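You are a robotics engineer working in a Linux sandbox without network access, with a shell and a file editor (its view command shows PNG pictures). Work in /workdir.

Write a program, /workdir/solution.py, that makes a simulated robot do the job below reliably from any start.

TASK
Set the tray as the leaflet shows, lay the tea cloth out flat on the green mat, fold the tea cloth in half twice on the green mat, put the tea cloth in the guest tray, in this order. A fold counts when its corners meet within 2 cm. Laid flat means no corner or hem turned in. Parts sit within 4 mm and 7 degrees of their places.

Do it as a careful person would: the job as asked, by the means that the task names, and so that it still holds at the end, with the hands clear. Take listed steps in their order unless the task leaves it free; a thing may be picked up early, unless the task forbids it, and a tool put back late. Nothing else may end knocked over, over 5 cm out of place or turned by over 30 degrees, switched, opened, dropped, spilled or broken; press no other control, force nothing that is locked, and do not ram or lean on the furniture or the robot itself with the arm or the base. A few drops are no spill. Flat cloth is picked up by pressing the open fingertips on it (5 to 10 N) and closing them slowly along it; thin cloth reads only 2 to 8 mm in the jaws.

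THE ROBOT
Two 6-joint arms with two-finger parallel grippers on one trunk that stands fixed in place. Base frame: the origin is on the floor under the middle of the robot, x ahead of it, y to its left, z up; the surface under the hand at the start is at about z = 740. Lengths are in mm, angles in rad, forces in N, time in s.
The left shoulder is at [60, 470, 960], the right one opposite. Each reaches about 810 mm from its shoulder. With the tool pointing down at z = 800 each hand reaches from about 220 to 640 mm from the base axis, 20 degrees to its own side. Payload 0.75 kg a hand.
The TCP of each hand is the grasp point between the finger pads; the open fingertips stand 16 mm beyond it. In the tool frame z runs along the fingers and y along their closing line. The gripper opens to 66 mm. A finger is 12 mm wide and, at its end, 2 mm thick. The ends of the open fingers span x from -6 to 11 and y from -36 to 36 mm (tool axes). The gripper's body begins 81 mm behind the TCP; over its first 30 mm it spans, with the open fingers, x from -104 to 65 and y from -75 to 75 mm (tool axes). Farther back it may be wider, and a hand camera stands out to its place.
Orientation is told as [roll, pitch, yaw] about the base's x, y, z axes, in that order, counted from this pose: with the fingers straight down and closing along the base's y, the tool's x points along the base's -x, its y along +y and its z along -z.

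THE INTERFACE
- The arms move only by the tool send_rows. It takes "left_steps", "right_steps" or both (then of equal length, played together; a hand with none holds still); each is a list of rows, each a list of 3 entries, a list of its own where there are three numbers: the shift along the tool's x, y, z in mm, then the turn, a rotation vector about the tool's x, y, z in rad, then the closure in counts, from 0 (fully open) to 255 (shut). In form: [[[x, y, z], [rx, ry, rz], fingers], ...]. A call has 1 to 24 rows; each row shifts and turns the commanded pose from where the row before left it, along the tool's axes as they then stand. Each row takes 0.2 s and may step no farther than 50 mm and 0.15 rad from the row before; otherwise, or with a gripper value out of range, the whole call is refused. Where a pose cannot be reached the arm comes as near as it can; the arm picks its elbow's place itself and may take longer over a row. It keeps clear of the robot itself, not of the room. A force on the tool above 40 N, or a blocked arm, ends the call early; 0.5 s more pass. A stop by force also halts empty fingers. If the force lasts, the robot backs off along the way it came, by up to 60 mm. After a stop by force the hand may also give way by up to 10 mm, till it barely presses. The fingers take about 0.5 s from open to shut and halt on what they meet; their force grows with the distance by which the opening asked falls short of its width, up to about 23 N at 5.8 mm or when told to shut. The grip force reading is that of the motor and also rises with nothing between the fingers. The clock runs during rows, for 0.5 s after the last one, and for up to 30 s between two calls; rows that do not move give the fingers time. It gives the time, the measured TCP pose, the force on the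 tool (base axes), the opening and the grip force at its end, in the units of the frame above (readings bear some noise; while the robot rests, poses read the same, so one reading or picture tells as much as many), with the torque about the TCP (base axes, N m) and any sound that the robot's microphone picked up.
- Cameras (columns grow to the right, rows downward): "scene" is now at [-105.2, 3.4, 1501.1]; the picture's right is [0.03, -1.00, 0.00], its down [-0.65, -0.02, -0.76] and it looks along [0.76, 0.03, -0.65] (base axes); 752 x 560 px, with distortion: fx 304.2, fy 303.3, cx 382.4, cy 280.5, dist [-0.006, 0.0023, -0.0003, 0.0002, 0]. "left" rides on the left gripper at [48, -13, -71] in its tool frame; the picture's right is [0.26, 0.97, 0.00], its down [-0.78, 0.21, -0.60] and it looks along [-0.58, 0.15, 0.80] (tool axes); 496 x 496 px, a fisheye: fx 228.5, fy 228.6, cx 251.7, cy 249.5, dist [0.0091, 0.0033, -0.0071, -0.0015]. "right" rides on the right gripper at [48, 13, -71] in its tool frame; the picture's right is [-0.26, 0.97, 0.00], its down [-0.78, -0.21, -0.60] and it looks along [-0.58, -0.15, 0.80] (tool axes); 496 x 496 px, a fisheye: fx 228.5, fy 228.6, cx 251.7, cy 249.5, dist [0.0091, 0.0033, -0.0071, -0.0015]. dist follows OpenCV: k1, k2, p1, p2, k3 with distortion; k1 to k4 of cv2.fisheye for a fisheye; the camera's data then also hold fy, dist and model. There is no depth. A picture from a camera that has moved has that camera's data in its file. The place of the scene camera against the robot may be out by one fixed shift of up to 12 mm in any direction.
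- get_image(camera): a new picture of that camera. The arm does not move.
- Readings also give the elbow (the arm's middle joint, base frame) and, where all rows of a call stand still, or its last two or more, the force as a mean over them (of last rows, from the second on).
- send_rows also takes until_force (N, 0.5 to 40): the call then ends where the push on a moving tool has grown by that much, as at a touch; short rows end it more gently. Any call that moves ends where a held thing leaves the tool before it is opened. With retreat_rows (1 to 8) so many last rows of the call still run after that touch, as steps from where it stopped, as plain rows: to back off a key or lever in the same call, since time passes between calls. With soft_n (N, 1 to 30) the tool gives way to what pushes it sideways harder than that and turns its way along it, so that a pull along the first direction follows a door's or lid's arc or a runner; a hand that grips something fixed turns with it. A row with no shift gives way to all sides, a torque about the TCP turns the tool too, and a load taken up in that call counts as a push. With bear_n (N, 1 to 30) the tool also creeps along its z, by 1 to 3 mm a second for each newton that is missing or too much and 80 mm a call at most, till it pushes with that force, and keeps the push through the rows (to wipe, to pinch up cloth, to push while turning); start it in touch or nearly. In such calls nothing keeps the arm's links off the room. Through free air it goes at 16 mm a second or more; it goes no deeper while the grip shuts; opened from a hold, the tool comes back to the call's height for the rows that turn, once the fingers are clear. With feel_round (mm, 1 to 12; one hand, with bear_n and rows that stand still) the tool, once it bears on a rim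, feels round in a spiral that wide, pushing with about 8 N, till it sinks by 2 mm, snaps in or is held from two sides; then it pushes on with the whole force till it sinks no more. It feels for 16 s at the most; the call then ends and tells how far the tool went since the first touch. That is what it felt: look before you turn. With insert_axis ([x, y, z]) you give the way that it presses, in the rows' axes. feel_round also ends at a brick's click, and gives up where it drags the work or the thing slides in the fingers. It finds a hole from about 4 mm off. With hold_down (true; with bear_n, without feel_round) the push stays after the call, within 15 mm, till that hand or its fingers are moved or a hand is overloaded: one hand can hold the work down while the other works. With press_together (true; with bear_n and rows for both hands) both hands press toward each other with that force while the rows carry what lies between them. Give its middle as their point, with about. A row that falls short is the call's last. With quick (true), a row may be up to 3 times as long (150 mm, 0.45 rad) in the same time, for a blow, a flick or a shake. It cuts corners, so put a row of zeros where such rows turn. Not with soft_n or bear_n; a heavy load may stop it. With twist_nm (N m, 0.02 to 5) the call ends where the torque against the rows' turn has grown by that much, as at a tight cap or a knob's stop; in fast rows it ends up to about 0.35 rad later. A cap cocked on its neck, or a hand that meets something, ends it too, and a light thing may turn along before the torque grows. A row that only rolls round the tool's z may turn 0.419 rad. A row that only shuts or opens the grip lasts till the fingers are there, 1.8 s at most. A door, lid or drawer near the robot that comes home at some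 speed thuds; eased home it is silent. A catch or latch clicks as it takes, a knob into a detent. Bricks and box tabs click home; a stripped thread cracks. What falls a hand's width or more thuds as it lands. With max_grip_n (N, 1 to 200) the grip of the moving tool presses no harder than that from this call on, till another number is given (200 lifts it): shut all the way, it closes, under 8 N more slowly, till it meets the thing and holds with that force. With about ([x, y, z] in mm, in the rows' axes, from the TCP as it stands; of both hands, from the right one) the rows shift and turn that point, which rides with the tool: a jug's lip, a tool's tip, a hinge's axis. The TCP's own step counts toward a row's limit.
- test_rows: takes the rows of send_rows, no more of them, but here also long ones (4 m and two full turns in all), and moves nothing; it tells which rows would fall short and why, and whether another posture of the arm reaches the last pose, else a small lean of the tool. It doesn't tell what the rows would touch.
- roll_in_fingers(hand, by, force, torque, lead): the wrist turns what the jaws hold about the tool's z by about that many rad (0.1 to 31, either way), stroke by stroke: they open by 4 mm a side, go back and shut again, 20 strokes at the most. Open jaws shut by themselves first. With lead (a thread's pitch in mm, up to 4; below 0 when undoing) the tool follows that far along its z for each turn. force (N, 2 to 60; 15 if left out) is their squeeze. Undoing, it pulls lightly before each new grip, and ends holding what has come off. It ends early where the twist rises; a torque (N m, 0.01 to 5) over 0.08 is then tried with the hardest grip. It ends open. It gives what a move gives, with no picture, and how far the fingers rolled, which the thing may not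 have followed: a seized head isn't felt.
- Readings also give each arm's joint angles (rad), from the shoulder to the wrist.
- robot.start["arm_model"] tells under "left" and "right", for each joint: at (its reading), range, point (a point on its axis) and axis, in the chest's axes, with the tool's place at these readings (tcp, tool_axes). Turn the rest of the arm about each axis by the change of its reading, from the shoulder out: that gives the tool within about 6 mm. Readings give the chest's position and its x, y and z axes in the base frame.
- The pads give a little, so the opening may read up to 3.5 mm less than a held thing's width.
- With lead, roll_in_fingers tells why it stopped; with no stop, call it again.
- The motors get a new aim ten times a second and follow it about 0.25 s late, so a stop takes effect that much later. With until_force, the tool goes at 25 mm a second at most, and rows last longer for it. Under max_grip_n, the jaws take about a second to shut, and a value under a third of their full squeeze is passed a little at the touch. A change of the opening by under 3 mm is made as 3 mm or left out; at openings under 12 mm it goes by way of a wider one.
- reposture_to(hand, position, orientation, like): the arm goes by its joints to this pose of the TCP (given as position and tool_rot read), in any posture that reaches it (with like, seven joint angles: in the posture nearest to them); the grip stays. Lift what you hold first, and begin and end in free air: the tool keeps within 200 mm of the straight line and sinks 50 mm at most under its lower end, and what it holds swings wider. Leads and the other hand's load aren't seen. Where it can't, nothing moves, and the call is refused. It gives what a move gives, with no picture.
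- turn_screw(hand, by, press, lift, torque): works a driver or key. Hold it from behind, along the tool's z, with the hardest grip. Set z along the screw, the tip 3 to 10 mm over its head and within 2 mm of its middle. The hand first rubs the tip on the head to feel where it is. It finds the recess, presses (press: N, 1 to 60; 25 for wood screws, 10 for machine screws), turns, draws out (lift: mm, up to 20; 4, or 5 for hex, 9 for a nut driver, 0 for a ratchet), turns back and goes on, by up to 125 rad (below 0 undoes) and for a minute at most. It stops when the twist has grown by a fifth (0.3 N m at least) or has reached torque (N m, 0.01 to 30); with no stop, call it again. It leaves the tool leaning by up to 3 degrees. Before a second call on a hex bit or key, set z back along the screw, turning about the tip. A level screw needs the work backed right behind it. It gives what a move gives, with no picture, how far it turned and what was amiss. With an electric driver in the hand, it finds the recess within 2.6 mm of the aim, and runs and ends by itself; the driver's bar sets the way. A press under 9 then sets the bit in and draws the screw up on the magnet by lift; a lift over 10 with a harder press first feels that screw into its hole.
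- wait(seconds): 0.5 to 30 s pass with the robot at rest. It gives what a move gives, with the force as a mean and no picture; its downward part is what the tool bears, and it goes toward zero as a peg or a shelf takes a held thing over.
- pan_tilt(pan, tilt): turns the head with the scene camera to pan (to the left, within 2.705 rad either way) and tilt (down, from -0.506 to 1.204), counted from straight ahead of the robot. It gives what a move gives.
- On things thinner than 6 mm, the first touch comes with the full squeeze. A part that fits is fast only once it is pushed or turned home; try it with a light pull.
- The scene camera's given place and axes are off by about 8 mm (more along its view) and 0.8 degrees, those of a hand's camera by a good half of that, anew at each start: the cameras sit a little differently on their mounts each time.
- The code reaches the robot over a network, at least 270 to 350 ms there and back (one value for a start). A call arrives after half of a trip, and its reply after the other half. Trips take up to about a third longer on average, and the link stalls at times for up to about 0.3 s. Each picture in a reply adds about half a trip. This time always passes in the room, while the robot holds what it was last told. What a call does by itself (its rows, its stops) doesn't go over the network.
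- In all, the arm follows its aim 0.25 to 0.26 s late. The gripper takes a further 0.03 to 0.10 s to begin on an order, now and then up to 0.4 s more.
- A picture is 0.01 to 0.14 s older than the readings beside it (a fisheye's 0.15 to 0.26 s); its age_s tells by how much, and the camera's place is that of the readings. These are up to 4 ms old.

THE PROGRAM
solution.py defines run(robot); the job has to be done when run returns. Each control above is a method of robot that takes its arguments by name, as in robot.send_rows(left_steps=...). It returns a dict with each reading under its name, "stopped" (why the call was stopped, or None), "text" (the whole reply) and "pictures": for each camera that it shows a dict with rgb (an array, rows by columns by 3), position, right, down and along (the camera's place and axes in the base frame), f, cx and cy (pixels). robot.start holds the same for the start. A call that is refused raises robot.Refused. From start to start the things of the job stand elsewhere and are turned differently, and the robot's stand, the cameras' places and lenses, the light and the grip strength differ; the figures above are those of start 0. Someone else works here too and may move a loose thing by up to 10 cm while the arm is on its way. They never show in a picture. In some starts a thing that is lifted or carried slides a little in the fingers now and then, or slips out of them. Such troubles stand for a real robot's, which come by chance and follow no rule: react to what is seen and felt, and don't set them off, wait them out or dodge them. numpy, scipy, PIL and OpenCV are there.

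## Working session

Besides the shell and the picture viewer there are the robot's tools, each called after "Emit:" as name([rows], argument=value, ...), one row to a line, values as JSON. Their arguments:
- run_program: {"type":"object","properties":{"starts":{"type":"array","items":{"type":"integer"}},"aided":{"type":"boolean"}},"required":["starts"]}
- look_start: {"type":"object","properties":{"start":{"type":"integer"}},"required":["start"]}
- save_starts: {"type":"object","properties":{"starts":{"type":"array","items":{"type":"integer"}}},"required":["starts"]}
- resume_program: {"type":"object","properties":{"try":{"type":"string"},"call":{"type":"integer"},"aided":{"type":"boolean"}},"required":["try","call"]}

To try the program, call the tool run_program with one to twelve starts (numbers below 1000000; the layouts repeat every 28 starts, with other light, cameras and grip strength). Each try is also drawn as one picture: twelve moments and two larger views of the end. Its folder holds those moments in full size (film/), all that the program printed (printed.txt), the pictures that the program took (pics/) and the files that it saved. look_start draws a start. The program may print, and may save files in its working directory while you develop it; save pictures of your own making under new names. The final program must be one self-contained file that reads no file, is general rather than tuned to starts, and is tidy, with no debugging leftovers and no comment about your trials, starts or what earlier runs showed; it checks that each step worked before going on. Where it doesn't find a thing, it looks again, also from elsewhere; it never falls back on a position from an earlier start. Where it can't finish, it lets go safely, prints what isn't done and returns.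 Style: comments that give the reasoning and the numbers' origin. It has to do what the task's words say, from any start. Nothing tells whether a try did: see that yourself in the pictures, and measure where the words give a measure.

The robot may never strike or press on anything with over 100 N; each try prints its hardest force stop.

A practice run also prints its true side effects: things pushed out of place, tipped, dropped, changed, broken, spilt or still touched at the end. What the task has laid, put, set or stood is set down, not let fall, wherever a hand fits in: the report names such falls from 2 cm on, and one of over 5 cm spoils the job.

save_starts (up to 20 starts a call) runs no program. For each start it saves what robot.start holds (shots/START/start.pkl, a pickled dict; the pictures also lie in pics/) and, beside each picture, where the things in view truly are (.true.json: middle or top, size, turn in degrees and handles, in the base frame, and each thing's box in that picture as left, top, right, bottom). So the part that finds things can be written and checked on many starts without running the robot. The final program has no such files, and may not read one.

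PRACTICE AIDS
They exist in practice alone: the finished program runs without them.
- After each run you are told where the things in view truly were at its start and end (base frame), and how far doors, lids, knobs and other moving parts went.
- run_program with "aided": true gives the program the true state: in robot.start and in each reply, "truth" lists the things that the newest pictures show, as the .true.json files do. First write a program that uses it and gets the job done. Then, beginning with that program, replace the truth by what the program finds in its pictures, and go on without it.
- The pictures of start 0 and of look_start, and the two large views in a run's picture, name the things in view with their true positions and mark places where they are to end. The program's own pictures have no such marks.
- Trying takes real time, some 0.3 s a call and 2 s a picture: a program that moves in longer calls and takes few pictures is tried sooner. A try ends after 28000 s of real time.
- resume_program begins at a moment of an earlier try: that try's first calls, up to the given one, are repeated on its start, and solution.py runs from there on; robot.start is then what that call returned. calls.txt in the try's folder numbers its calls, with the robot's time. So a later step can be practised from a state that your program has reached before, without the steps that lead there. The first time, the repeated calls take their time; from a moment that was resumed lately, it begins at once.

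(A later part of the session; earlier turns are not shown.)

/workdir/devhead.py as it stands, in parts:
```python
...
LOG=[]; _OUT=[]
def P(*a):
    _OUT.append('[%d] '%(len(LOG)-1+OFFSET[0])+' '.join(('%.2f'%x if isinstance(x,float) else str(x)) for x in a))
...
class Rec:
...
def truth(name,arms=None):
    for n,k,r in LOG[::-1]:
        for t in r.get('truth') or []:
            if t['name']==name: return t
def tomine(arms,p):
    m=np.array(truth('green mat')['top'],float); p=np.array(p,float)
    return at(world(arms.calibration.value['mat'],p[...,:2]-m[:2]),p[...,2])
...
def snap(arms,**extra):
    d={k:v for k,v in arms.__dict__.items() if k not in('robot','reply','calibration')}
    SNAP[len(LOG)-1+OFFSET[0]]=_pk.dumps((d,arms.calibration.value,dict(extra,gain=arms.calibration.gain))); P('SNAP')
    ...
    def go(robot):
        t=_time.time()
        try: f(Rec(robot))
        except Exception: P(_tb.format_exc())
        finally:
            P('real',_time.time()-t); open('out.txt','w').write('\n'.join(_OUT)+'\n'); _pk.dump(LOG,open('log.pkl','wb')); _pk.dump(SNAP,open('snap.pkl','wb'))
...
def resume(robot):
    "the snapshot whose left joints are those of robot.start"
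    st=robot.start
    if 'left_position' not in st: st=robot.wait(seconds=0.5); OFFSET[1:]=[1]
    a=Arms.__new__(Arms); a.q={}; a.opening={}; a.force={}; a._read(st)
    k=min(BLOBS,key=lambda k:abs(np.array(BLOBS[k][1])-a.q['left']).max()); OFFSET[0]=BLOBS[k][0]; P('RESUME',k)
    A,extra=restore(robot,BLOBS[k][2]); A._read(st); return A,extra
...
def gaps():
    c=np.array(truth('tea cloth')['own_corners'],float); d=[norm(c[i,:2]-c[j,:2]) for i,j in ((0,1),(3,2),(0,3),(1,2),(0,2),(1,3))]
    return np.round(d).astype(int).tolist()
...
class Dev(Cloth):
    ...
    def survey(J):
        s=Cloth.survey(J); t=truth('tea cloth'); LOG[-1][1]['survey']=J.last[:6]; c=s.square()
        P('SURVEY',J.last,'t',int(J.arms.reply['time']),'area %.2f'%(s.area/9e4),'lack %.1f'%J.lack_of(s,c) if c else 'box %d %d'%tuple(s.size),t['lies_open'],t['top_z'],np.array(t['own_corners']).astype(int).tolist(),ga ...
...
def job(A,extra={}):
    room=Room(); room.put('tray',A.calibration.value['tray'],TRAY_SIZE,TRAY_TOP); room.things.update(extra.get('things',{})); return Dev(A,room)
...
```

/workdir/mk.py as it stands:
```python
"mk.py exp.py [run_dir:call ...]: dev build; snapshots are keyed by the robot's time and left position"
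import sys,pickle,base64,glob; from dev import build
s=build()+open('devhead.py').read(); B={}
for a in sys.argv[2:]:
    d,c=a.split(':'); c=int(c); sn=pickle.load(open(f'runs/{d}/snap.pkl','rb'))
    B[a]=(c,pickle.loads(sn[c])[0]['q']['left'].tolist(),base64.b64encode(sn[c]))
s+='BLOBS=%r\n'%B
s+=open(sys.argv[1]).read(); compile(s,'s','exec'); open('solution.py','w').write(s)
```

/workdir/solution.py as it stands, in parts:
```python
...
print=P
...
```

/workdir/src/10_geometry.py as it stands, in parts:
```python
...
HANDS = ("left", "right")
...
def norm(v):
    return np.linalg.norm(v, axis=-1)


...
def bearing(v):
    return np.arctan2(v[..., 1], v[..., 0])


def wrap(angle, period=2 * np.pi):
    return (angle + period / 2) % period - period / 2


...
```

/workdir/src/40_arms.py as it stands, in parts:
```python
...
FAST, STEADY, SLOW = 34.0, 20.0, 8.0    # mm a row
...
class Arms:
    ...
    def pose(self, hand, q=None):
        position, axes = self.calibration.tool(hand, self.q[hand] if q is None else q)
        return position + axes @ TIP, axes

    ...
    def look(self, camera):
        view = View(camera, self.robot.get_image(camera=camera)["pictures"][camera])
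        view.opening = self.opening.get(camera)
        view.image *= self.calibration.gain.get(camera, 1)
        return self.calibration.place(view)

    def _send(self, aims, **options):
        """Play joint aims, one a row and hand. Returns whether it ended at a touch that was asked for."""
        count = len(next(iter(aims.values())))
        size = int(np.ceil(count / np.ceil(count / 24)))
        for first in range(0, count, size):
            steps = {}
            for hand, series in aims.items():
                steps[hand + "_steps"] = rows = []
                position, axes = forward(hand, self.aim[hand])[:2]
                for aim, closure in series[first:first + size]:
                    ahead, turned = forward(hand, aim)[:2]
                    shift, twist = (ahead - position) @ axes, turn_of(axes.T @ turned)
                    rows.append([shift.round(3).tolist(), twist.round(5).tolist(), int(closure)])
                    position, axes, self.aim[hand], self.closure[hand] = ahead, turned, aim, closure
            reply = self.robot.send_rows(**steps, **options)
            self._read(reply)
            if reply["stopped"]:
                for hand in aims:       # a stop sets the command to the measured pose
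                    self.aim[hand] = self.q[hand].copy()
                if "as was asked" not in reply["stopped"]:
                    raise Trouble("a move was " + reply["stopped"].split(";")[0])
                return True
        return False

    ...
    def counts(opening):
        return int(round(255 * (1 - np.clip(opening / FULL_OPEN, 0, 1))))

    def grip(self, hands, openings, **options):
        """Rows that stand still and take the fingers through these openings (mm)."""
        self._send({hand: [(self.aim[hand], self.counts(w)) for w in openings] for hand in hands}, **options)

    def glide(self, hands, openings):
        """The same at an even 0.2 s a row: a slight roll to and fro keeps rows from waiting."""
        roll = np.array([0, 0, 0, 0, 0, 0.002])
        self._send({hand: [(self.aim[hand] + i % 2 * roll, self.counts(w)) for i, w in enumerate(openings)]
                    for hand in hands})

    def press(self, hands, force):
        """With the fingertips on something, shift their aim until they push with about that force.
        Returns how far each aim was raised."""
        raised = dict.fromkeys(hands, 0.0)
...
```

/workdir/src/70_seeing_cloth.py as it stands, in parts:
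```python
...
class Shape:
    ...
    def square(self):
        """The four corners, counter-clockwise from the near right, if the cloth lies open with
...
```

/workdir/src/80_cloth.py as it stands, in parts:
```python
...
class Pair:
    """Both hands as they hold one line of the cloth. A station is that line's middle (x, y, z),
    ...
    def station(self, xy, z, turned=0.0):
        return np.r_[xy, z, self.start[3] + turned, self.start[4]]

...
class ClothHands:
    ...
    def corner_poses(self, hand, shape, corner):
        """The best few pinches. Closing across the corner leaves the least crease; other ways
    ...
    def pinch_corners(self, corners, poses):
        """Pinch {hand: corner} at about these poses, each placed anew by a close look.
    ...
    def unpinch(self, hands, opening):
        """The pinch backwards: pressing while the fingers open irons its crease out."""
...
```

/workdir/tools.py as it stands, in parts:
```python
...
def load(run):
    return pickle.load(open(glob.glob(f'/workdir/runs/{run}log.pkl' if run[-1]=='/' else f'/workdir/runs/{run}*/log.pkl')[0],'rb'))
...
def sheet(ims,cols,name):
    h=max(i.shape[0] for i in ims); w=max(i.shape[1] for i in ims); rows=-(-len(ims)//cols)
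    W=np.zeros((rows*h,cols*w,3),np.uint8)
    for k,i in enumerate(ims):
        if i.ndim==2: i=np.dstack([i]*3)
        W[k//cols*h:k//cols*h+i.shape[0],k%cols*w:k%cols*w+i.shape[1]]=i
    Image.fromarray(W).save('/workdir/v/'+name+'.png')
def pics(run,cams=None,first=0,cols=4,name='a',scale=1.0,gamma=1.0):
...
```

Emit:
resume_program(try="033_start18", call=126, aided=true)

```text
start 18: the program ran to its end; ended at 286 s after 7 calls; force stops 0; side effects: gt cloth is still touched; picture: runs/039_start18/film.png
truly, at the start (base frame, mm): drip bowl middle [587.0, 402.0, 755.0], turned -148.0 degrees; tea mug middle [741.0, 437.0, 777.0], turned -61.0 degrees; tea infuser middle [753.0, 345.0, 764.0], turned 76.0 degrees; mug lid middle [627.0, 505.0, 754.0], turned -81.0 degrees; tea cloth middle [397.0, 379.0, 760.0], its own corners [[301.0, 433.0, 750.0], [359.0, 273.0, 749.0], [487.0, 315.0, 745.0], [446.0, 488.0, 745.0]], 32% lying open; green mat top [465.0, 30.0, 740.0], turned -90.0 degrees; tray top [413.0, -300.0, 746.0], turned -90.0 degrees; bamboo basket middle [399.0, 380.0, 755.0], turned -72.0 degrees
truly, at the end (base frame, mm): drip bowl middle [587.0, 402.0, 755.0], turned -148.0 degrees; tea mug middle [741.0, 437.0, 777.0], turned -61.0 degrees; tea infuser middle [753.0, 345.0, 764.0], turned 76.0 degrees; mug lid middle [627.0, 505.0, 754.0], turned -81.0 degrees; tea cloth middle [438.0, 0.0, 744.0], its own corners [[297.0, 147.0, 744.0], [323.0, -153.0, 741.0], [553.0, -146.0, 741.0], [560.0, 154.0, 743.0]], 85% lying open; green mat top [465.0, 30.0, 740.0], turned -90.0 degrees; tray top [413.0, -300.0, 746.0], turned -90.0 degrees; guest tray middle [460.0, -300.0, 748.0], turned -180.0 degrees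; bamboo basket middle [395.0, 378.0, 755.0], turned -73.0 degrees; guest tray leaflet middle [789.0, 50.0, 873.0], turned -91.0 degrees
```

```bash
cd /workdir; for r in 036 037 038 039; do echo == $r; grep -v 'SNAP\|RESUME' runs/$r*/out.txt | cut -c1-230; done
```

```text
== 036
[217] SURVEY in t 510 area 0.95 lack 0.8 0.98 750.00 [[303, 76, 744], [305, -213, 749], [598, -212, 744], [599, 85, 741]] [289, 297, 296, 293, 412, 419]
[219] over tips [[456, 58, 773], [454, -201, 770]] w [58.4, 57.6] C [[306, 75, 744], [307, -214, 749], [600, -214, 744], [602, 83, 741]] [289, 297, 296, 293] 750.00
[221] down tips [[456, 59, 741], [458, -198, 743]] w [58.4, 57.8] C [[307, 75, 744], [308, -215, 749], [600, -214, 744], [602, 83, 741]] [290, 297, 295, 292] 749.00
[221] [array([-5.5,  5.2,  8.1]), array([-2.3, -0.9,  7.1])]
[224] shut tips [[457, 57, 741], [461, -197, 743]] w [2.9, 2.5] C [[340, 82, 741], [338, -215, 749], [581, -215, 742], [558, 82, 741]] [297, 298, 218, 243] 766.00
[224] [array([-2.5,  2.2,  7.6]), array([-0.3, -0.2,  7. ])]
[227] z760 tips [[454, 60, 752], [456, -199, 757]] w [2.9, 2.5] C [[338, 84, 743], [333, -211, 749], [573, -214, 743], [556, 83, 741]] [295, 298, 218, 240] 776.00
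[232] z800 tips [[457, 57, 805], [455, -200, 804]] w [2.9, 2.5] C [[369, 89, 741], [351, -206, 748], [547, -213, 744], [520, 82, 741]] [295, 296, 151, 196] 821.00
[237] z840 tips [[455, 59, 839], [454, -201, 838]] w [2.9, 2.5] C [[397, 90, 741], [376, -202, 749], [513, -212, 741], [480, 81, 745]] [293, 295, 83, 137] 856.00
[242] z915 tips [[456, 59, 916], [457, -200, 915]] w [2.9, 2.5] C [[446, 92, 799], [441, -202, 784], [451, -213, 796], [469, 72, 816]] [294, 287, 30, 15] 933.00
[247] top tips [[473, 57, 919], [473, -201, 916]] w [2.9, 2.5] C [[465, 90, 802], [456, -204, 784], [467, -214, 796], [490, 69, 819]] [294, 284, 33, 15] 935.00
[249] d2 tips [[414, 62, 854], [413, -200, 858]] w [2.9, 2.5] C [[421, 91, 741], [432, -205, 741], [436, -214, 741], [416, 75, 750]] [296, 290, 17, 10] 874.00
[251] d5 tips [[341, 58, 810], [344, -203, 807]] w [2.9, 2.5] C [[410, 92, 743], [433, -205, 741], [436, -212, 745], [402, 81, 743]] [298, 295, 14, 8] 826.00
[253] laid tips [[317, 60, 759], [317, -202, 758]] w [2.9, 2.5] C [[410, 92, 741], [430, -205, 741], [432, -212, 745], [402, 83, 743]] [298, 297, 12, 7] 775.00
[255] open tips [[317, 61, 758], [317, -202, 757]] w [31.9, 32.5] C [[411, 92, 741], [429, -204, 741], [431, -211, 745], [404, 83, 744]] [297, 295, 11, 7] 774.00
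[258] SURVEY first_fold t 567 area 0.48 box 154 304 0.51 765.00 [[409, 93, 741], [427, -203, 741], [429, -210, 745], [401, 84, 744]] [297, 295, 12, 7, 304, 288]
[258] real 132.72
== 037
[175] SURVEY in t 385 area 0.96 lack 0.7 1.00 749.00 [[311, 87, 743], [294, -210, 747], [591, -225, 741], [605, 65, 741]] [297, 290, 295, 297, 419, 415]
[177] over tips [[459, 59, 777], [447, -204, 773]] w [58.3, 57.8] C [[310, 89, 743], [294, -208, 747], [591, -222, 741], [604, 68, 741]] [297, 290, 295, 297] 749.00
[181] down tips [[459, 57, 742], [445, -203, 742]] w [57.4, 57.8] C [[317, 90, 743], [294, -207, 747], [591, -222, 741], [602, 69, 741]] [298, 291, 286, 297] 749.00
[181] [array([1.1, 0.8, 8.9]), array([-0.8, -0.2,  7.5])]
[184] shut tips [[456, 54, 742], [443, -201, 742]] w [5.1, 5.7] C [[341, 92, 743], [316, -209, 744], [563, -224, 741], [566, 69, 741]] [302, 293, 226, 248] 767.00
[184] [array([-0.2,  0.1,  7.4]), array([0.5, 0.6, 6. ])]
[187] z760 tips [[454, 57, 756], [443, -202, 758]] w [2.9, 2.5] C [[339, 91, 743], [322, -209, 745], [559, -220, 741], [557, 73, 741]] [301, 293, 219, 237] 778.00
[192] z800 tips [[455, 57, 801], [443, -204, 800]] w [2.9, 2.5] C [[368, 92, 742], [339, -205, 745], [533, -219, 741], [531, 72, 741]] [299, 291, 164, 195] 819.00
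[197] z840 tips [[454, 57, 838], [443, -205, 841]] w [2.9, 2.5] C [[397, 90, 742], [373, -208, 741], [498, -218, 741], [493, 73, 741]] [298, 291, 97, 125] 858.00
[202] z915 tips [[456, 56, 930], [444, -204, 914]] w [2.9, 2.5] C [[442, 97, 814], [428, -197, 781], [437, -205, 795], [449, 69, 821]] [294, 274, 29, 12] 945.00
[207] top tips [[467, 58, 899], [470, -204, 915]] w [2.9, 2.5] C [[460, 84, 781], [452, -210, 784], [459, -218, 797], [463, 63, 789]] [294, 281, 21, 11] 932.00
[209] d2 tips [[412, 58, 858], [412, -205, 859]] w [2.9, 2.5] C [[405, 91, 742], [434, -207, 741], [435, -214, 741], [408, 69, 748]] [299, 284, 22, 7] 876.00
[211] d5 tips [[340, 58, 809], [339, -204, 808]] w [2.9, 2.5] C [[406, 93, 741], [429, -206, 741], [429, -213, 742], [408, 72, 742]] [300, 286, 21, 7] 825.00
[213] laid tips [[315, 58, 757], [315, -204, 758]] w [2.9, 2.5] C [[406, 93, 741], [429, -206, 741], [428, -213, 742], [407, 72, 742]] [300, 286, 21, 7] 775.00
[215] open tips [[314, 59, 756], [314, -205, 756]] w [31.7, 32.7] C [[407, 96, 741], [426, -204, 741], [425, -212, 742], [408, 75, 742]] [301, 287, 21, 8] 770.00
[218] SURVEY first_fold t 448 area 0.49 box 160 309 0.52 760.00 [[408, 93, 741], [426, -207, 741], [425, -215, 742], [410, 72, 742]] [301, 287, 21, 8, 308, 279]
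[218] real 123.27
== 038
[124] SURVEY in t 292 area 0.97 lack 0.8 0.98 749.00 [[295, -129, 743], [591, -112, 745], [581, 176, 741], [281, 168, 744]] [296, 300, 297, 288, 418, 418]
[126] over tips [[436, 163, 774], [444, -103, 773]] w [58.3, 58.3] C [[295, -128, 743], [591, -112, 745], [581, 176, 741], [281, 169, 744]] [296, 300, 297, 288] 749.00
[129] down tips [[436, 161, 742], [446, -93, 742]] w [58.3, 57.4] C [[297, -129, 743], [590, -112, 744], [581, 176, 741], [282, 169, 744]] [294, 299, 298, 288] 749.00
[129] [array([-2.2,  3.1,  9. ]), array([-2.6, -3.4,  6.1])]
[132] shut tips [[436, 159, 742], [445, -91, 742]] w [9.0, 2.2] C [[327, -134, 743], [564, -117, 745], [554, 182, 741], [307, 168, 745]] [238, 247, 302, 299] 764.00
[132] [array([-1. ,  1.2,  7.1]), array([-1.6, -1.8,  5.3])]
[135] z760 tips [[431, 162, 756], [443, -96, 755]] w [8.8, 2.2] C [[328, -138, 744], [570, -112, 744], [551, 186, 741], [301, 163, 745]] [243, 251, 301, 299] 770.00
[140] z800 tips [[434, 160, 802], [440, -99, 800]] w [8.8, 2.2] C [[346, -139, 742], [550, -108, 745], [527, 188, 741], [321, 160, 745]] [206, 208, 300, 297] 815.00
[145] z840 tips [[434, 161, 844], [442, -96, 841]] w [8.8, 2.2] C [[388, -138, 741], [514, -107, 741], [486, 190, 741], [362, 162, 741]] [130, 127, 301, 298] 858.00
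[150] z915 tips [[433, 162, 914], [442, -97, 916]] w [8.8, 2.2] C [[449, -136, 797], [457, -109, 783], [428, 183, 794], [418, 161, 777]] [28, 24, 299, 293] 930.00
[155] top tips [[470, 163, 917], [471, -97, 919]] w [8.8, 2.2] C [[477, -135, 800], [486, -109, 786], [466, 183, 797], [456, 162, 780]] [28, 23, 298, 293] 933.00
[157] d2 tips [[414, 164, 856], [413, -98, 856]] w [8.8, 2.2] C [[426, -135, 741], [463, -110, 741], [445, 182, 741], [456, 164, 741]] [45, 21, 301, 293] 870.00
[159] d5 tips [[341, 162, 809], [340, -98, 809]] w [8.8, 2.2] C [[421, -134, 742], [444, -111, 743], [433, 185, 741], [438, 165, 741]] [33, 21, 299, 296] 822.00
[161] laid tips [[316, 162, 758], [316, -97, 758]] w [8.8, 2.2] C [[420, -134, 743], [443, -111, 744], [432, 185, 741], [437, 165, 741]] [33, 21, 299, 296] 772.00
[163] open tips [[315, 162, 758], [315, -98, 757]] w [31.9, 32.1] C [[419, -134, 742], [442, -111, 743], [432, 185, 741], [438, 165, 741]] [33, 21, 300, 296] 768.00
[166] SURVEY first_fold t 354 area 0.48 box 156 321 0.53 768.00 [[419, -134, 742], [442, -111, 743], [432, 185, 741], [438, 165, 741]] [33, 21, 300, 296, 319, 276]
[166] real 105.44
== 039
[128] SURVEY in t 273 area 0.96 lack 1.4 1.00 747.00 [[275, 143, 744], [297, -154, 741], [591, -136, 741], [572, 164, 743]] [298, 301, 298, 295, 422, 420]
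[130] over tips [[424, 127, 772], [444, -133, 773]] w [57.7, 58.0] C [[273, 143, 744], [296, -154, 741], [590, -136, 741], [570, 164, 743]] [298, 301, 298, 295] 747.00
[132] down tips [[423, 128, 741], [446, -131, 742]] w [58.0, 58.0] C [[273, 143, 744], [296, -154, 741], [590, -136, 741], [570, 164, 743]] [298, 301, 298, 295] 747.00
[132] [array([-1.6,  2.2,  8.3]), array([-2.4, -1.5,  7.4])]
[133] STOP stopped in row 8 (right hand): the held thing left the tool; the commanded pose is now the measured one
[133] Traceback (most recent call last):
  File "solution.py", line 1567, in go
    try: f(Rec(robot))
         ~^^^^^^^^^^^^
  File "solution.py", line 1613, in run
    A.glide(poses,np.linspace(W,14,9)[1:]); A.grip(poses,[0,0]); st(A,'shut'); P([A.force[h] for h in HANDS])
    ~~~~~~~^^^^^^^^^^^^^^^^^^^^^^^^^^^^^^^
  File "solution.py", line 670, in glide
    self._send({hand: [(self.aim[hand] + i % 2 * roll, self.counts(w)) for i, w in enumerate(openings)]
    ~~~~~~~~~~^^^^^^^^^^^^^^^^^^^^^^^^^^^^^^^^^^^^^^^^^^^^^^^^^^^^^^^^^^^^^^^^^^^^^^^^^^^^^^^^^^^^^^^^^
                for hand in hands})
                ^^^^^^^^^^^^^^^^^^^
  File "solution.py", line 566, in _send
    raise Trouble("a move was " + reply["stopped"].split(";")[0])
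<run_path>.Trouble: a move was stopped in row 8 (right hand): the held thing left the tool

[133] real 16.42
```

```bash
cd /workdir
ls runs | sed -n 20,40p | tr '\n' ' '; ls exp | tr '\n' ' '; cat runs/025*/out.txt | cut -c1-200 | tail -20; ls runs/025*/pics | head -30
```

```text
017_start14 018_start14 019_start14 020_start14 020_start20 020_start3 021_start14 021_start20 021_start3 022_start14 022_start20 022_start3 023_start14 024_start14 025_start14 026_start14 027_start14 028_start14 029_start14 030_start14 031_start14 cl0.py cur.py e1.py e10.py e11.py e12.py e13.py e14.py e15.py e16.py e17.py e18.py e19.py e2.py e20.py e21.py e22.py e23.py e24.py e25.py e26.py e27.py e3.py e4.py e5.py e6.py e7.py e8.py e9.py [124]  press right [ 0.  -2.6  1.6] [-2.3 -3.7 14.3]
[125]  press left [-0.1  0.9  1. ] [-2.2  2.9  8.9]
[125]  press right [ 0.2 -2.5  1.7] [-2.  -2.3 10.1]
[126]  press left [-0.1  0.8  1. ] [-1.5  3.1  9.5]
[126]  press right [ 0.1 -2.5  1.8] [-0.7  0.1  4.6]
[129]  shut left err [0.9 0.3 0.9] [-0.2 -0.2 -0.1] F [0.2 0.3 7.2] w 1.90 26.00 240.40
[129]  shut right err [-0.6 -0.3  1.7] [-0.  -0.1 -0.2] F [-0.5 -0.2  7.2] w 1.70 25.40 240.40
[130]  up left err [ 0.4  0.8 -3.3] [ 0.1 -0.2  0.2] F [ 0.6 -0.9 -2.1] w 1.90 25.90 242.40
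[130]  up right err [-0.  -0.8 -1.8] [-0.2  0.3 -0.1] F [-0.2 -0.3 -1.7] w 1.70 25.70 242.40
[130] pinch 32 20 {'left': True, 'right': True}
[130] SNAP
[133] CLOTH held [[553, 81, 754], [569, -209, 774], [594, -217, 741], [589, 83, 742]] 0.45 774.00 {}
[133]    GAP [[-36.0, -2.0, 12.0], [-25.0, 8.0, 33.0]]
[135] SNAP
[137] CLOTH opened [[554, 84, 748], [551, -212, 747], [594, -217, 741], [589, 83, 742]] 0.45 760.00 {}
[137]    GAP [[-35.0, 1.0, 6.0], [-43.0, 5.0, 6.0]]
[144] CLOTH free [[552, 82, 749], [551, -212, 747], [594, -217, 741], [589, 83, 742]] 0.45 761.00 {}
[144]    GAP [[-37.0, -1.0, 7.0], [-43.0, 5.0, 6.0]]
[144] SNAP
[144] real 110.67
155_scene.json
155_scene.png
156_scene.json
156_scene.png
168_scene.json
168_scene.png
169_left.json
169_left.png
170_right.json
170_right.png
172_scene.json
172_scene.png
173_left.json
173_left.png
174_right.json
174_right.png
176_left.json
176_left.png
177_right.json
177_right.png
179_scene.json
179_scene.png
```

```bash
cd /workdir && cat runs/025*/solution.py | tail -32 | cut -c1-220; python3 -c "
from tools import *
print(pics('025',cols=4,scale=.6,gamma=.7))"
```

```text
    A.move(base,SLOW,free=False)
    for h in hands: P(' down',h,A.pose(h)[0][2],A.force[h])
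    rows(A,hands,list(np.linspace(14,w,n))+[w,w])
    for h in hands: P(' opened',h,A.pose(h)[0][2],A.force[h],A.opening[h])
    A.move({h:(at(base[h][0],800),base[h][1]) for h in hands},12)
def corner_pinch(A,T,tries=((40,28),(56,36),(64,44)),**k):
    "T: {hand:(corner,inward)}"
    for w,ins in tries:
        ok=pinch(A,{h:(c+d*ins,bearing(d)) for h,(c,d) in T.items()},w=w,look=False,**k); P('pinch',w,ins,ok)
        T={h:v for h,v in T.items() if not ok[h]}
        if not T: return
    raise Trouble('pinch')
def gap(A,tag,pairs=((0,3),(1,2))):
    C=cl(A,tag); P('   GAP',[(C[i]-C[j]).round().tolist() for i,j in pairs]); return C
def peek(A,h,c,tag='',yaw=None):
    out=bearing(c[:2]-SHOULDER[h][:2]) if yaw is None else yaw
    A.move({h:R_(A,h,at(c[:2]+heading(out)*10,815),out)},opening=66); side(A,h,at(c,748),tag)
@harness
def run(robot):
    A,_=restore(robot,BLOB); m=A.calibration.value['mat']
    C=cl(A)[:,:2]; a,b,c,d=C
    da=unit(unit(b-a)+unit(d-a)); db=unit(unit(a-b)+unit(c-b))
    corner_pinch(A,{'left':(a,da),'right':(b,db)},tries=((32,20),(44,28)),up=20); snap(A)
    p0={h:A.pose(h) for h in HANDS}
    to={'left':d+unit(unit(c-d)+unit(a-d))*20,'right':c+unit(unit(d-c)+unit(b-c))*20}
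    paths={}
    for h in HANDS:
        yaw=bearing(-p0[h][1][:,0])
        paths[h]=[lean_pose(A,h,at(p0[h][0][:2]+s*(to[h]-p0[h][0][:2]),z),yaw) for s,z in ((.12,800),(.35,845),(.5,855),(.65,845),(.88,795),(1,756))]
    A.move(paths,14); gap(A,'held'); [A.look(h) for h in HANDS]; snap(A)
    A.grip(HANDS,[32]); gap(A,'opened'); [A.look(h) for h in HANDS]
    A.move({h:(A.pose(h)[0]-A.pose(h)[1][:,2]*60,A.pose(h)[1]) for h in HANDS},12); [A.look(h) for h in HANDS]; A.park(); gap(A,'free'); snap(A)
[1, 12, 13, 14, 16, 17, 18, 20, 21, 23]
```

View /workdir/v/a.png

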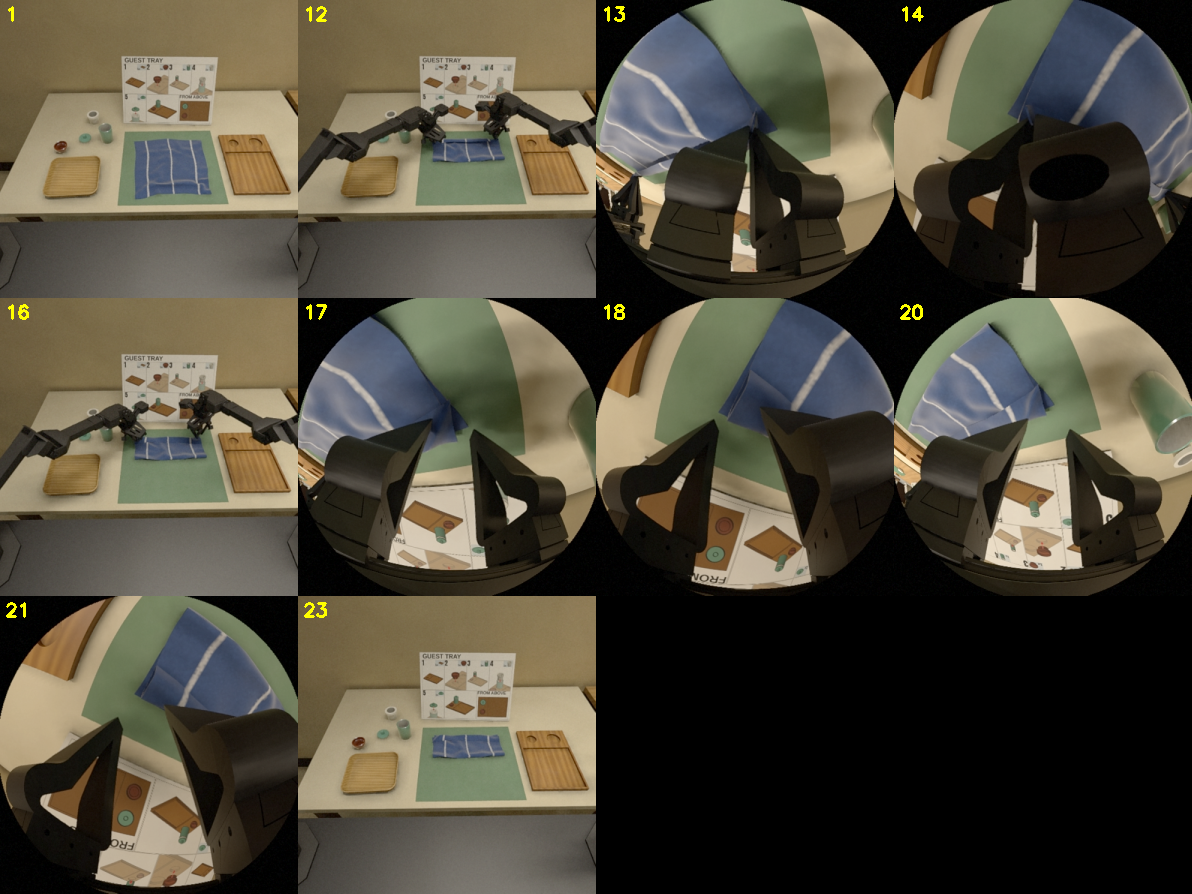

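```bash
cd /workdir && python3 - <<'E'
import re
s=open('src/40_arms.py').read()
s=s.replace('''    def _send(self, aims, **options):
        """Play joint aims, one a row and hand. Returns whether it ended at a touch that was asked for."""''','''    def _send(self, aims, bearable="as was asked", **options):
        """Play joint aims, one a row and hand. Returns whether it was stopped for the bearable reason."""''')
s=s.replace('''                for hand in aims:       # a stop sets the command to the measured pose
                    self.aim[hand] = self.q[hand].copy()
                if "as was asked" not in reply["stopped"]:''','''                for hand in aims:       # a stop sets the command to the measured pose
                    self.aim[hand] = self.q[hand].copy()
                if bearable not in reply["stopped"]:''')
s=s.replace('''        roll = np.array([0, 0, 0, 0, 0, 0.002])
        self._send({hand: [(self.aim[hand] + i % 2 * roll, self.counts(w)) for i, w in enumerate(openings)]
                    for hand in hands})
''','''        roll = np.array([0, 0, 0, 0, 0, 0.002])
        aims = {hand: self.aim[hand] for hand in hands}
        rows = {hand: [(aims[hand] + i % 2 * roll, self.counts(w)) for i, w in enumerate(openings)] for hand in hands}
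        # Cloth that brushes the pads while it buckles can count as a thing that got lost.
        if self._send(rows, "left the tool"):
            self._send({hand: rows[hand][-1:] for hand in hands}, "left the tool")
''')
open('src/40_arms.py','w').write(s)
E
cat >> devhead.py <<'E'
def st(A,tag,pics=False):
    A.look('scene'); LOG[-1][1]['survey']=tag; t=truth('tea cloth'); c=tomine(A,t['own_corners']); ps=[A.pose(h)[0] for h in HANDS]
    P(tag,'tips',np.round(ps).astype(int).tolist(),'w',[A.opening[h] for h in HANDS],'C',c.round().astype(int).tolist(),gaps()[:4],t['top_z'])
    if pics: A.look('left'); A.look('right')
    return c
E
cat > exp/e28.py <<'E'
@harness
def run(robot):
    A,x=resume(robot); J=job(A,x); shape=J.survey(); sq=shape.square()
    corners={'left':sq[3],'right':sq[0]}; C=st(A,'flat')
    idx={h:int(norm(C[:,:2]-corners[h].tip).argmin()) for h in HANDS}; foot={'left':int(norm(C[:,:2]-sq[2].tip).argmin()),'right':int(norm(C[:,:2]-sq[1].tip).argmin())}
    poses={h:J.corner_poses(h,shape,corners[h])[0] for h in HANDS}
    P(J.pinch_corners(corners,poses)); st(A,'pinched')
    pair=Pair(A,{h:A.pose(h) for h in HANDS}); s0=pair.start; tr=wrap(np.pi/2-s0[3]); y=s0[1]; edge=J.mat[0]-190
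    S=lambda x,z:pair.station([x,y],z,tr)
    pair.go([S(s0[0]+40,830),S(s0[0]+70,930),S(s0[0]+50,1035)],STEADY); pair.go([S(edge,1035)],10); A.grip(HANDS,[0]*4); C=st(A,'hang',True)
    L=1035-C[list(foot.values()),2].mean(); P('L',L)
    pair.go([S(edge+20,740+L+5),S(edge+65,740+.88*L),S(edge+120,740+.74*L),S(edge+170,740+.6*L),S(edge+215,740+.42*L)],10); C=st(A,'half',True); snap(A,things=J.room.things,idx=idx,foot=foot)
    off={h:C[idx[h]]-A.pose(h)[0] for h in HANDS}; P('off',off)
    to={h:C[foot[h],:2]-off[h][:2] for h in HANDS}; mid=(to['left']+to['right'])/2; ang=bearing(to['left']-to['right']); P('span',norm(to['left']-to['right']),s0[4])
    T=lambda dx,z:np.r_[mid+[dx,0],z,ang,s0[4]]
    pair.go([T(110,830),T(50,800),T(10,770),T(0,754)],10); st(A,'over',True)
    J.unpinch(HANDS,46.); st(A,'free',True); J.last='first_fold'; J.survey()
E
python3 mk.py exp/e28.py 035_start1:215 035_start26:173 034_start22:122 033_start18:126
```

```text
(no output)
```

Emit:
resume_program(try="035_start1", call=215, aided=true)

```text
start 1: the program ran to its end; ended at 579 s after 40 calls; force stops 0; side effects: none; picture: runs/040_start1/film.png
truly, at the start (base frame, mm): drip bowl middle [536.0, 140.0, 755.0], turned -33.0 degrees; tea mug middle [731.0, 277.0, 777.0], turned 37.0 degrees; tea infuser middle [547.0, 336.0, 764.0], turned -108.0 degrees; mug lid middle [690.0, 407.0, 754.0], turned 83.0 degrees; tea cloth middle [384.0, 235.0, 760.0], its own corners [[303.0, 311.0, 750.0], [321.0, 142.0, 749.0], [456.0, 152.0, 745.0], [458.0, 329.0, 745.0]], 32% lying open; green mat top [465.0, -70.0, 740.0], turned -90.0 degrees; tray top [413.0, -400.0, 746.0], turned -90.0 degrees; bamboo basket middle [386.0, 236.0, 755.0], turned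 -86.0 degrees
truly, at the end (base frame, mm): drip bowl middle [536.0, 140.0, 755.0], turned -33.0 degrees; tea mug middle [731.0, 277.0, 777.0], turned 37.0 degrees; tea infuser middle [547.0, 336.0, 764.0], turned -108.0 degrees; mug lid middle [690.0, 407.0, 754.0], turned 83.0 degrees; tea cloth middle [413.0, -49.0, 744.0], its own corners [[345.0, 86.0, 747.0], [359.0, -184.0, 749.0], [319.0, -186.0, 745.0], [350.0, 106.0, 755.0]], 55% lying open; green mat top [465.0, -70.0, 740.0], turned -90.0 degrees; tray top [413.0, -400.0, 746.0], turned -90.0 degrees; guest tray middle [460.0, -400.0, 748.0], turned 180.0 degrees
```

Emit:
resume_program(try="034_start22", call=122, aided=true)

```text
start 22: the program ran to its end; ended at 370 s after 40 calls; force stops 0; side effects: none; picture: runs/041_start22/film.png
truly, at the start (base frame, mm): drip bowl middle [605.0, 271.0, 755.0], turned -81.0 degrees; tea mug middle [740.0, 322.0, 777.0], turned 99.0 degrees; tea infuser middle [618.0, 445.0, 764.0], turned -53.0 degrees; mug lid middle [527.0, 377.0, 754.0], turned 92.0 degrees; tea cloth middle [361.0, 362.0, 760.0], its own corners [[282.0, 439.0, 750.0], [296.0, 270.0, 749.0], [430.0, 276.0, 745.0], [437.0, 454.0, 745.0]], 32% lying open; green mat top [465.0, 30.0, 740.0], turned -90.0 degrees; tray top [413.0, -300.0, 746.0], turned -90.0 degrees; bamboo basket middle [363.0, 362.0, 755.0], turned -88.0 degrees
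truly, at the end (base frame, mm): drip bowl middle [605.0, 271.0, 755.0], turned -81.0 degrees; tea mug middle [740.0, 322.0, 777.0], turned 99.0 degrees; tea infuser middle [618.0, 445.0, 764.0], turned -53.0 degrees; mug lid middle [527.0, 377.0, 754.0], turned 92.0 degrees; tea cloth middle [396.0, 33.0, 743.0], its own corners [[334.0, -120.0, 749.0], [337.0, -124.0, 741.0], [311.0, 173.0, 744.0], [325.0, 169.0, 743.0]], 52% lying open; green mat top [465.0, 30.0, 740.0], turned -90.0 degrees; tray top [413.0, -300.0, 746.0], turned -90.0 degrees; bamboo basket middle [363.0, 360.0, 755.0], turned -88.0 degrees; red tin middle [410.0, -970.0, 750.0], turned -90.0 degrees
```

```bash
cd /workdir; for r in 040 041; do echo == $r; grep -v 'SNAP\|RESUME' runs/$r*/out.txt | cut -c1-230; done; python3 -c "
from tools import *
ims=[]
for r in ('040','041'):
    L=load(r)
    for i,(n,k,x) in enumerate(L):
        if n=='get_image' and k['camera']=='scene' and k.get('survey') in('hang','half','over','first_'):
            im=x['pictures']['scene']['rgb'][130:340,270:520]; ims.append(cv2.resize((255*(im/255.)**.7).astype(np.uint8),None,fx=1.5,fy=1.5,interpolation=cv2.INTER_CUBIC))
sheet(ims,4,'a')"
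```

```text
== 040
[217] SURVEY in t 510 area 0.95 lack 0.8 0.98 750.00 [[303, 76, 744], [305, -213, 749], [598, -212, 744], [599, 85, 741]] [289, 297, 296, 293, 412, 419]
[218] flat tips [[291, 639, 988], [291, -640, 988]] w [0.0, 0.0] C [[306, 75, 744], [307, -214, 749], [600, -214, 744], [602, 83, 741]] [289, 297, 296, 293] 750.00
[229] {'left': np.float64(40.557721276968344), 'right': np.float64(40.54493286133728)}
[230] pinched tips [[338, 46, 761], [340, -181, 764]] w [2.4, 2.0] C [[304, 71, 770], [307, -184, 755], [591, -216, 743], [587, 84, 741]] [255, 300, 283, 286] 776.00
[234] hang tips [[277, 47, 1039], [278, -180, 1037]] w [2.4, 2.0] C [[245, 71, 1049], [245, -181, 1028], [301, -193, 778], [272, 82, 812]] [252, 277, 30, 57] 1053.00
[236] L 240.00
[239] half tips [[490, 45, 845], [491, -181, 838]] w [2.4, 2.0] C [[457, 69, 855], [459, -182, 830], [357, -185, 741], [348, 101, 754]] [251, 286, 113, 102] 858.00
[241] off {'left': array([-32.4,  24.2,  10.2]), 'right': array([-32.5,  -0.8,  -8.5])}
[241] span 261.12 227.72
[243] over tips [[382, 60, 755], [390, -166, 753]] w [2.4, 2.0] C [[348, 84, 765], [358, -169, 752], [321, -186, 744], [347, 102, 754]] [253, 289, 18, 41] 769.00
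[251] free tips [[387, 63, 807], [395, -171, 814]] w [46.4, 46.3] C [[348, 85, 747], [361, -185, 749], [321, -187, 745], [354, 105, 755]] [270, 294, 21, 40] 758.00
[255] SURVEY first_fold t 578 area 0.55 box 175 309 0.55 758.00 [[345, 86, 747], [359, -184, 749], [319, -186, 745], [350, 106, 755]] [270, 294, 21, 40, 273, 290]
[255] real 98.91
== 041
[124] SURVEY in t 292 area 0.97 lack 0.6 0.98 749.00 [[295, -129, 743], [591, -112, 745], [581, 176, 741], [281, 168, 744]] [296, 300, 297, 288, 418, 418]
[125] flat tips [[290, 641, 985], [290, -641, 985]] w [0.0, 0.0] C [[295, -128, 743], [591, -112, 745], [581, 176, 741], [281, 169, 744]] [296, 300, 297, 288] 749.00
[135] {'left': np.float64(36.55740319079193), 'right': np.float64(40.50854495900049)}
[136] pinched tips [[309, 141, 764], [322, -92, 764]] w [2.2, 2.4] C [[293, -121, 777], [576, -110, 745], [560, 188, 741], [286, 158, 762]] [283, 276, 279, 298] 777.00
[140] hang tips [[275, 142, 1034], [276, -90, 1036]] w [2.2, 2.4] C [[245, -119, 1050], [289, -115, 796], [284, 170, 793], [256, 161, 1032]] [44, 29, 280, 285] 1050.00
[142] L 240.50
[145] half tips [[489, 139, 845], [488, -92, 843]] w [2.2, 2.4] C [[458, -121, 857], [325, -121, 743], [324, 171, 743], [469, 158, 841]] [133, 146, 279, 292] 857.00
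[147] off {'left': array([-19.2,  19.4,  -3.9]), 'right': array([-30.2, -28.4,  14.3])}
[147] span 244.46 233.56
[149] over tips [[349, 146, 755], [357, -86, 756]] w [2.2, 2.4] C [[328, -116, 769], [332, -121, 741], [314, 171, 743], [325, 164, 752]] [6, 13, 280, 293] 769.00
[158] free tips [[352, 153, 809], [365, -93, 809]] w [46.0, 46.0] C [[334, -120, 749], [337, -124, 741], [311, 174, 744], [325, 169, 743]] [5, 15, 289, 298] 755.00
[162] SURVEY first_fold t 369 area 0.51 box 163 309 0.52 755.00 [[334, -120, 749], [337, -124, 741], [311, 173, 744], [325, 169, 743]] [5, 15, 289, 298, 294, 293]
[162] real 118.28
```

View /workdir/v/a.png

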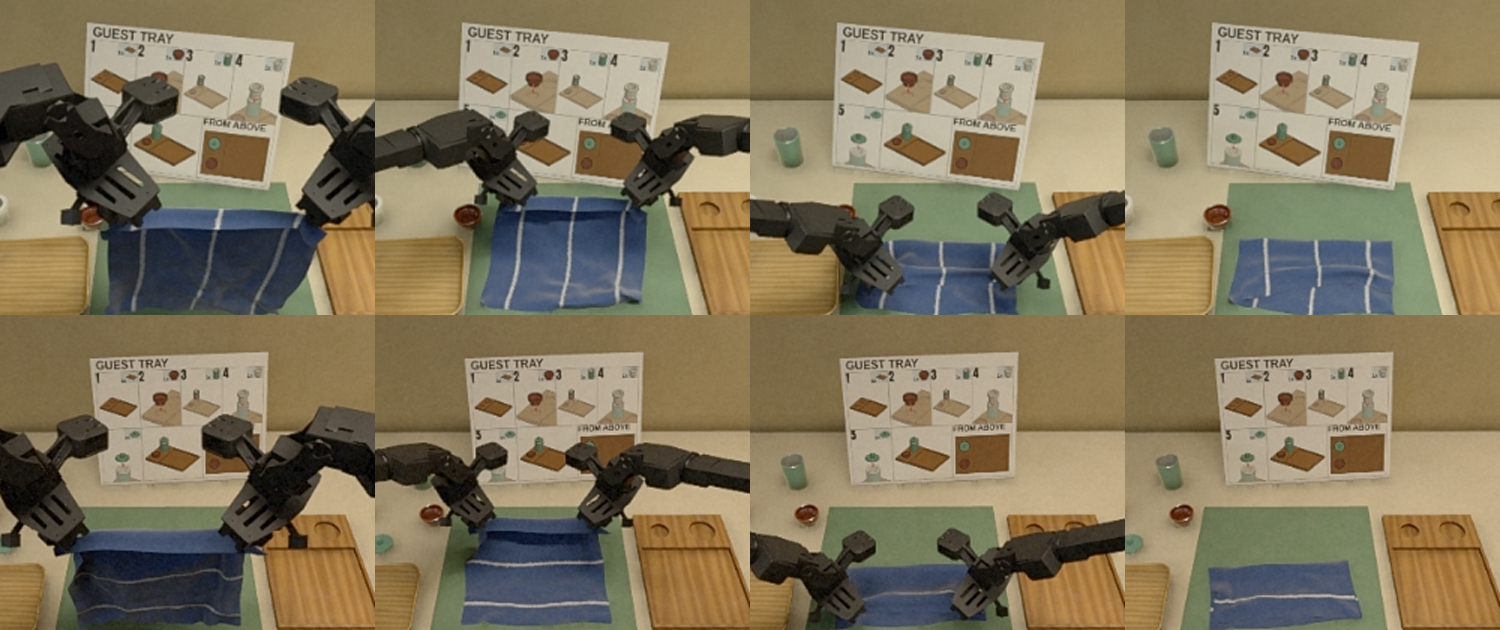

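```bash
cd /workdir && python3 -c "
from tools import *
print(pics('040',cams=('left','right'),first=20,cols=3,scale=1,gamma=.7))"
```

```text
[20, 21, 25, 26, 29, 30, 37, 38]
```

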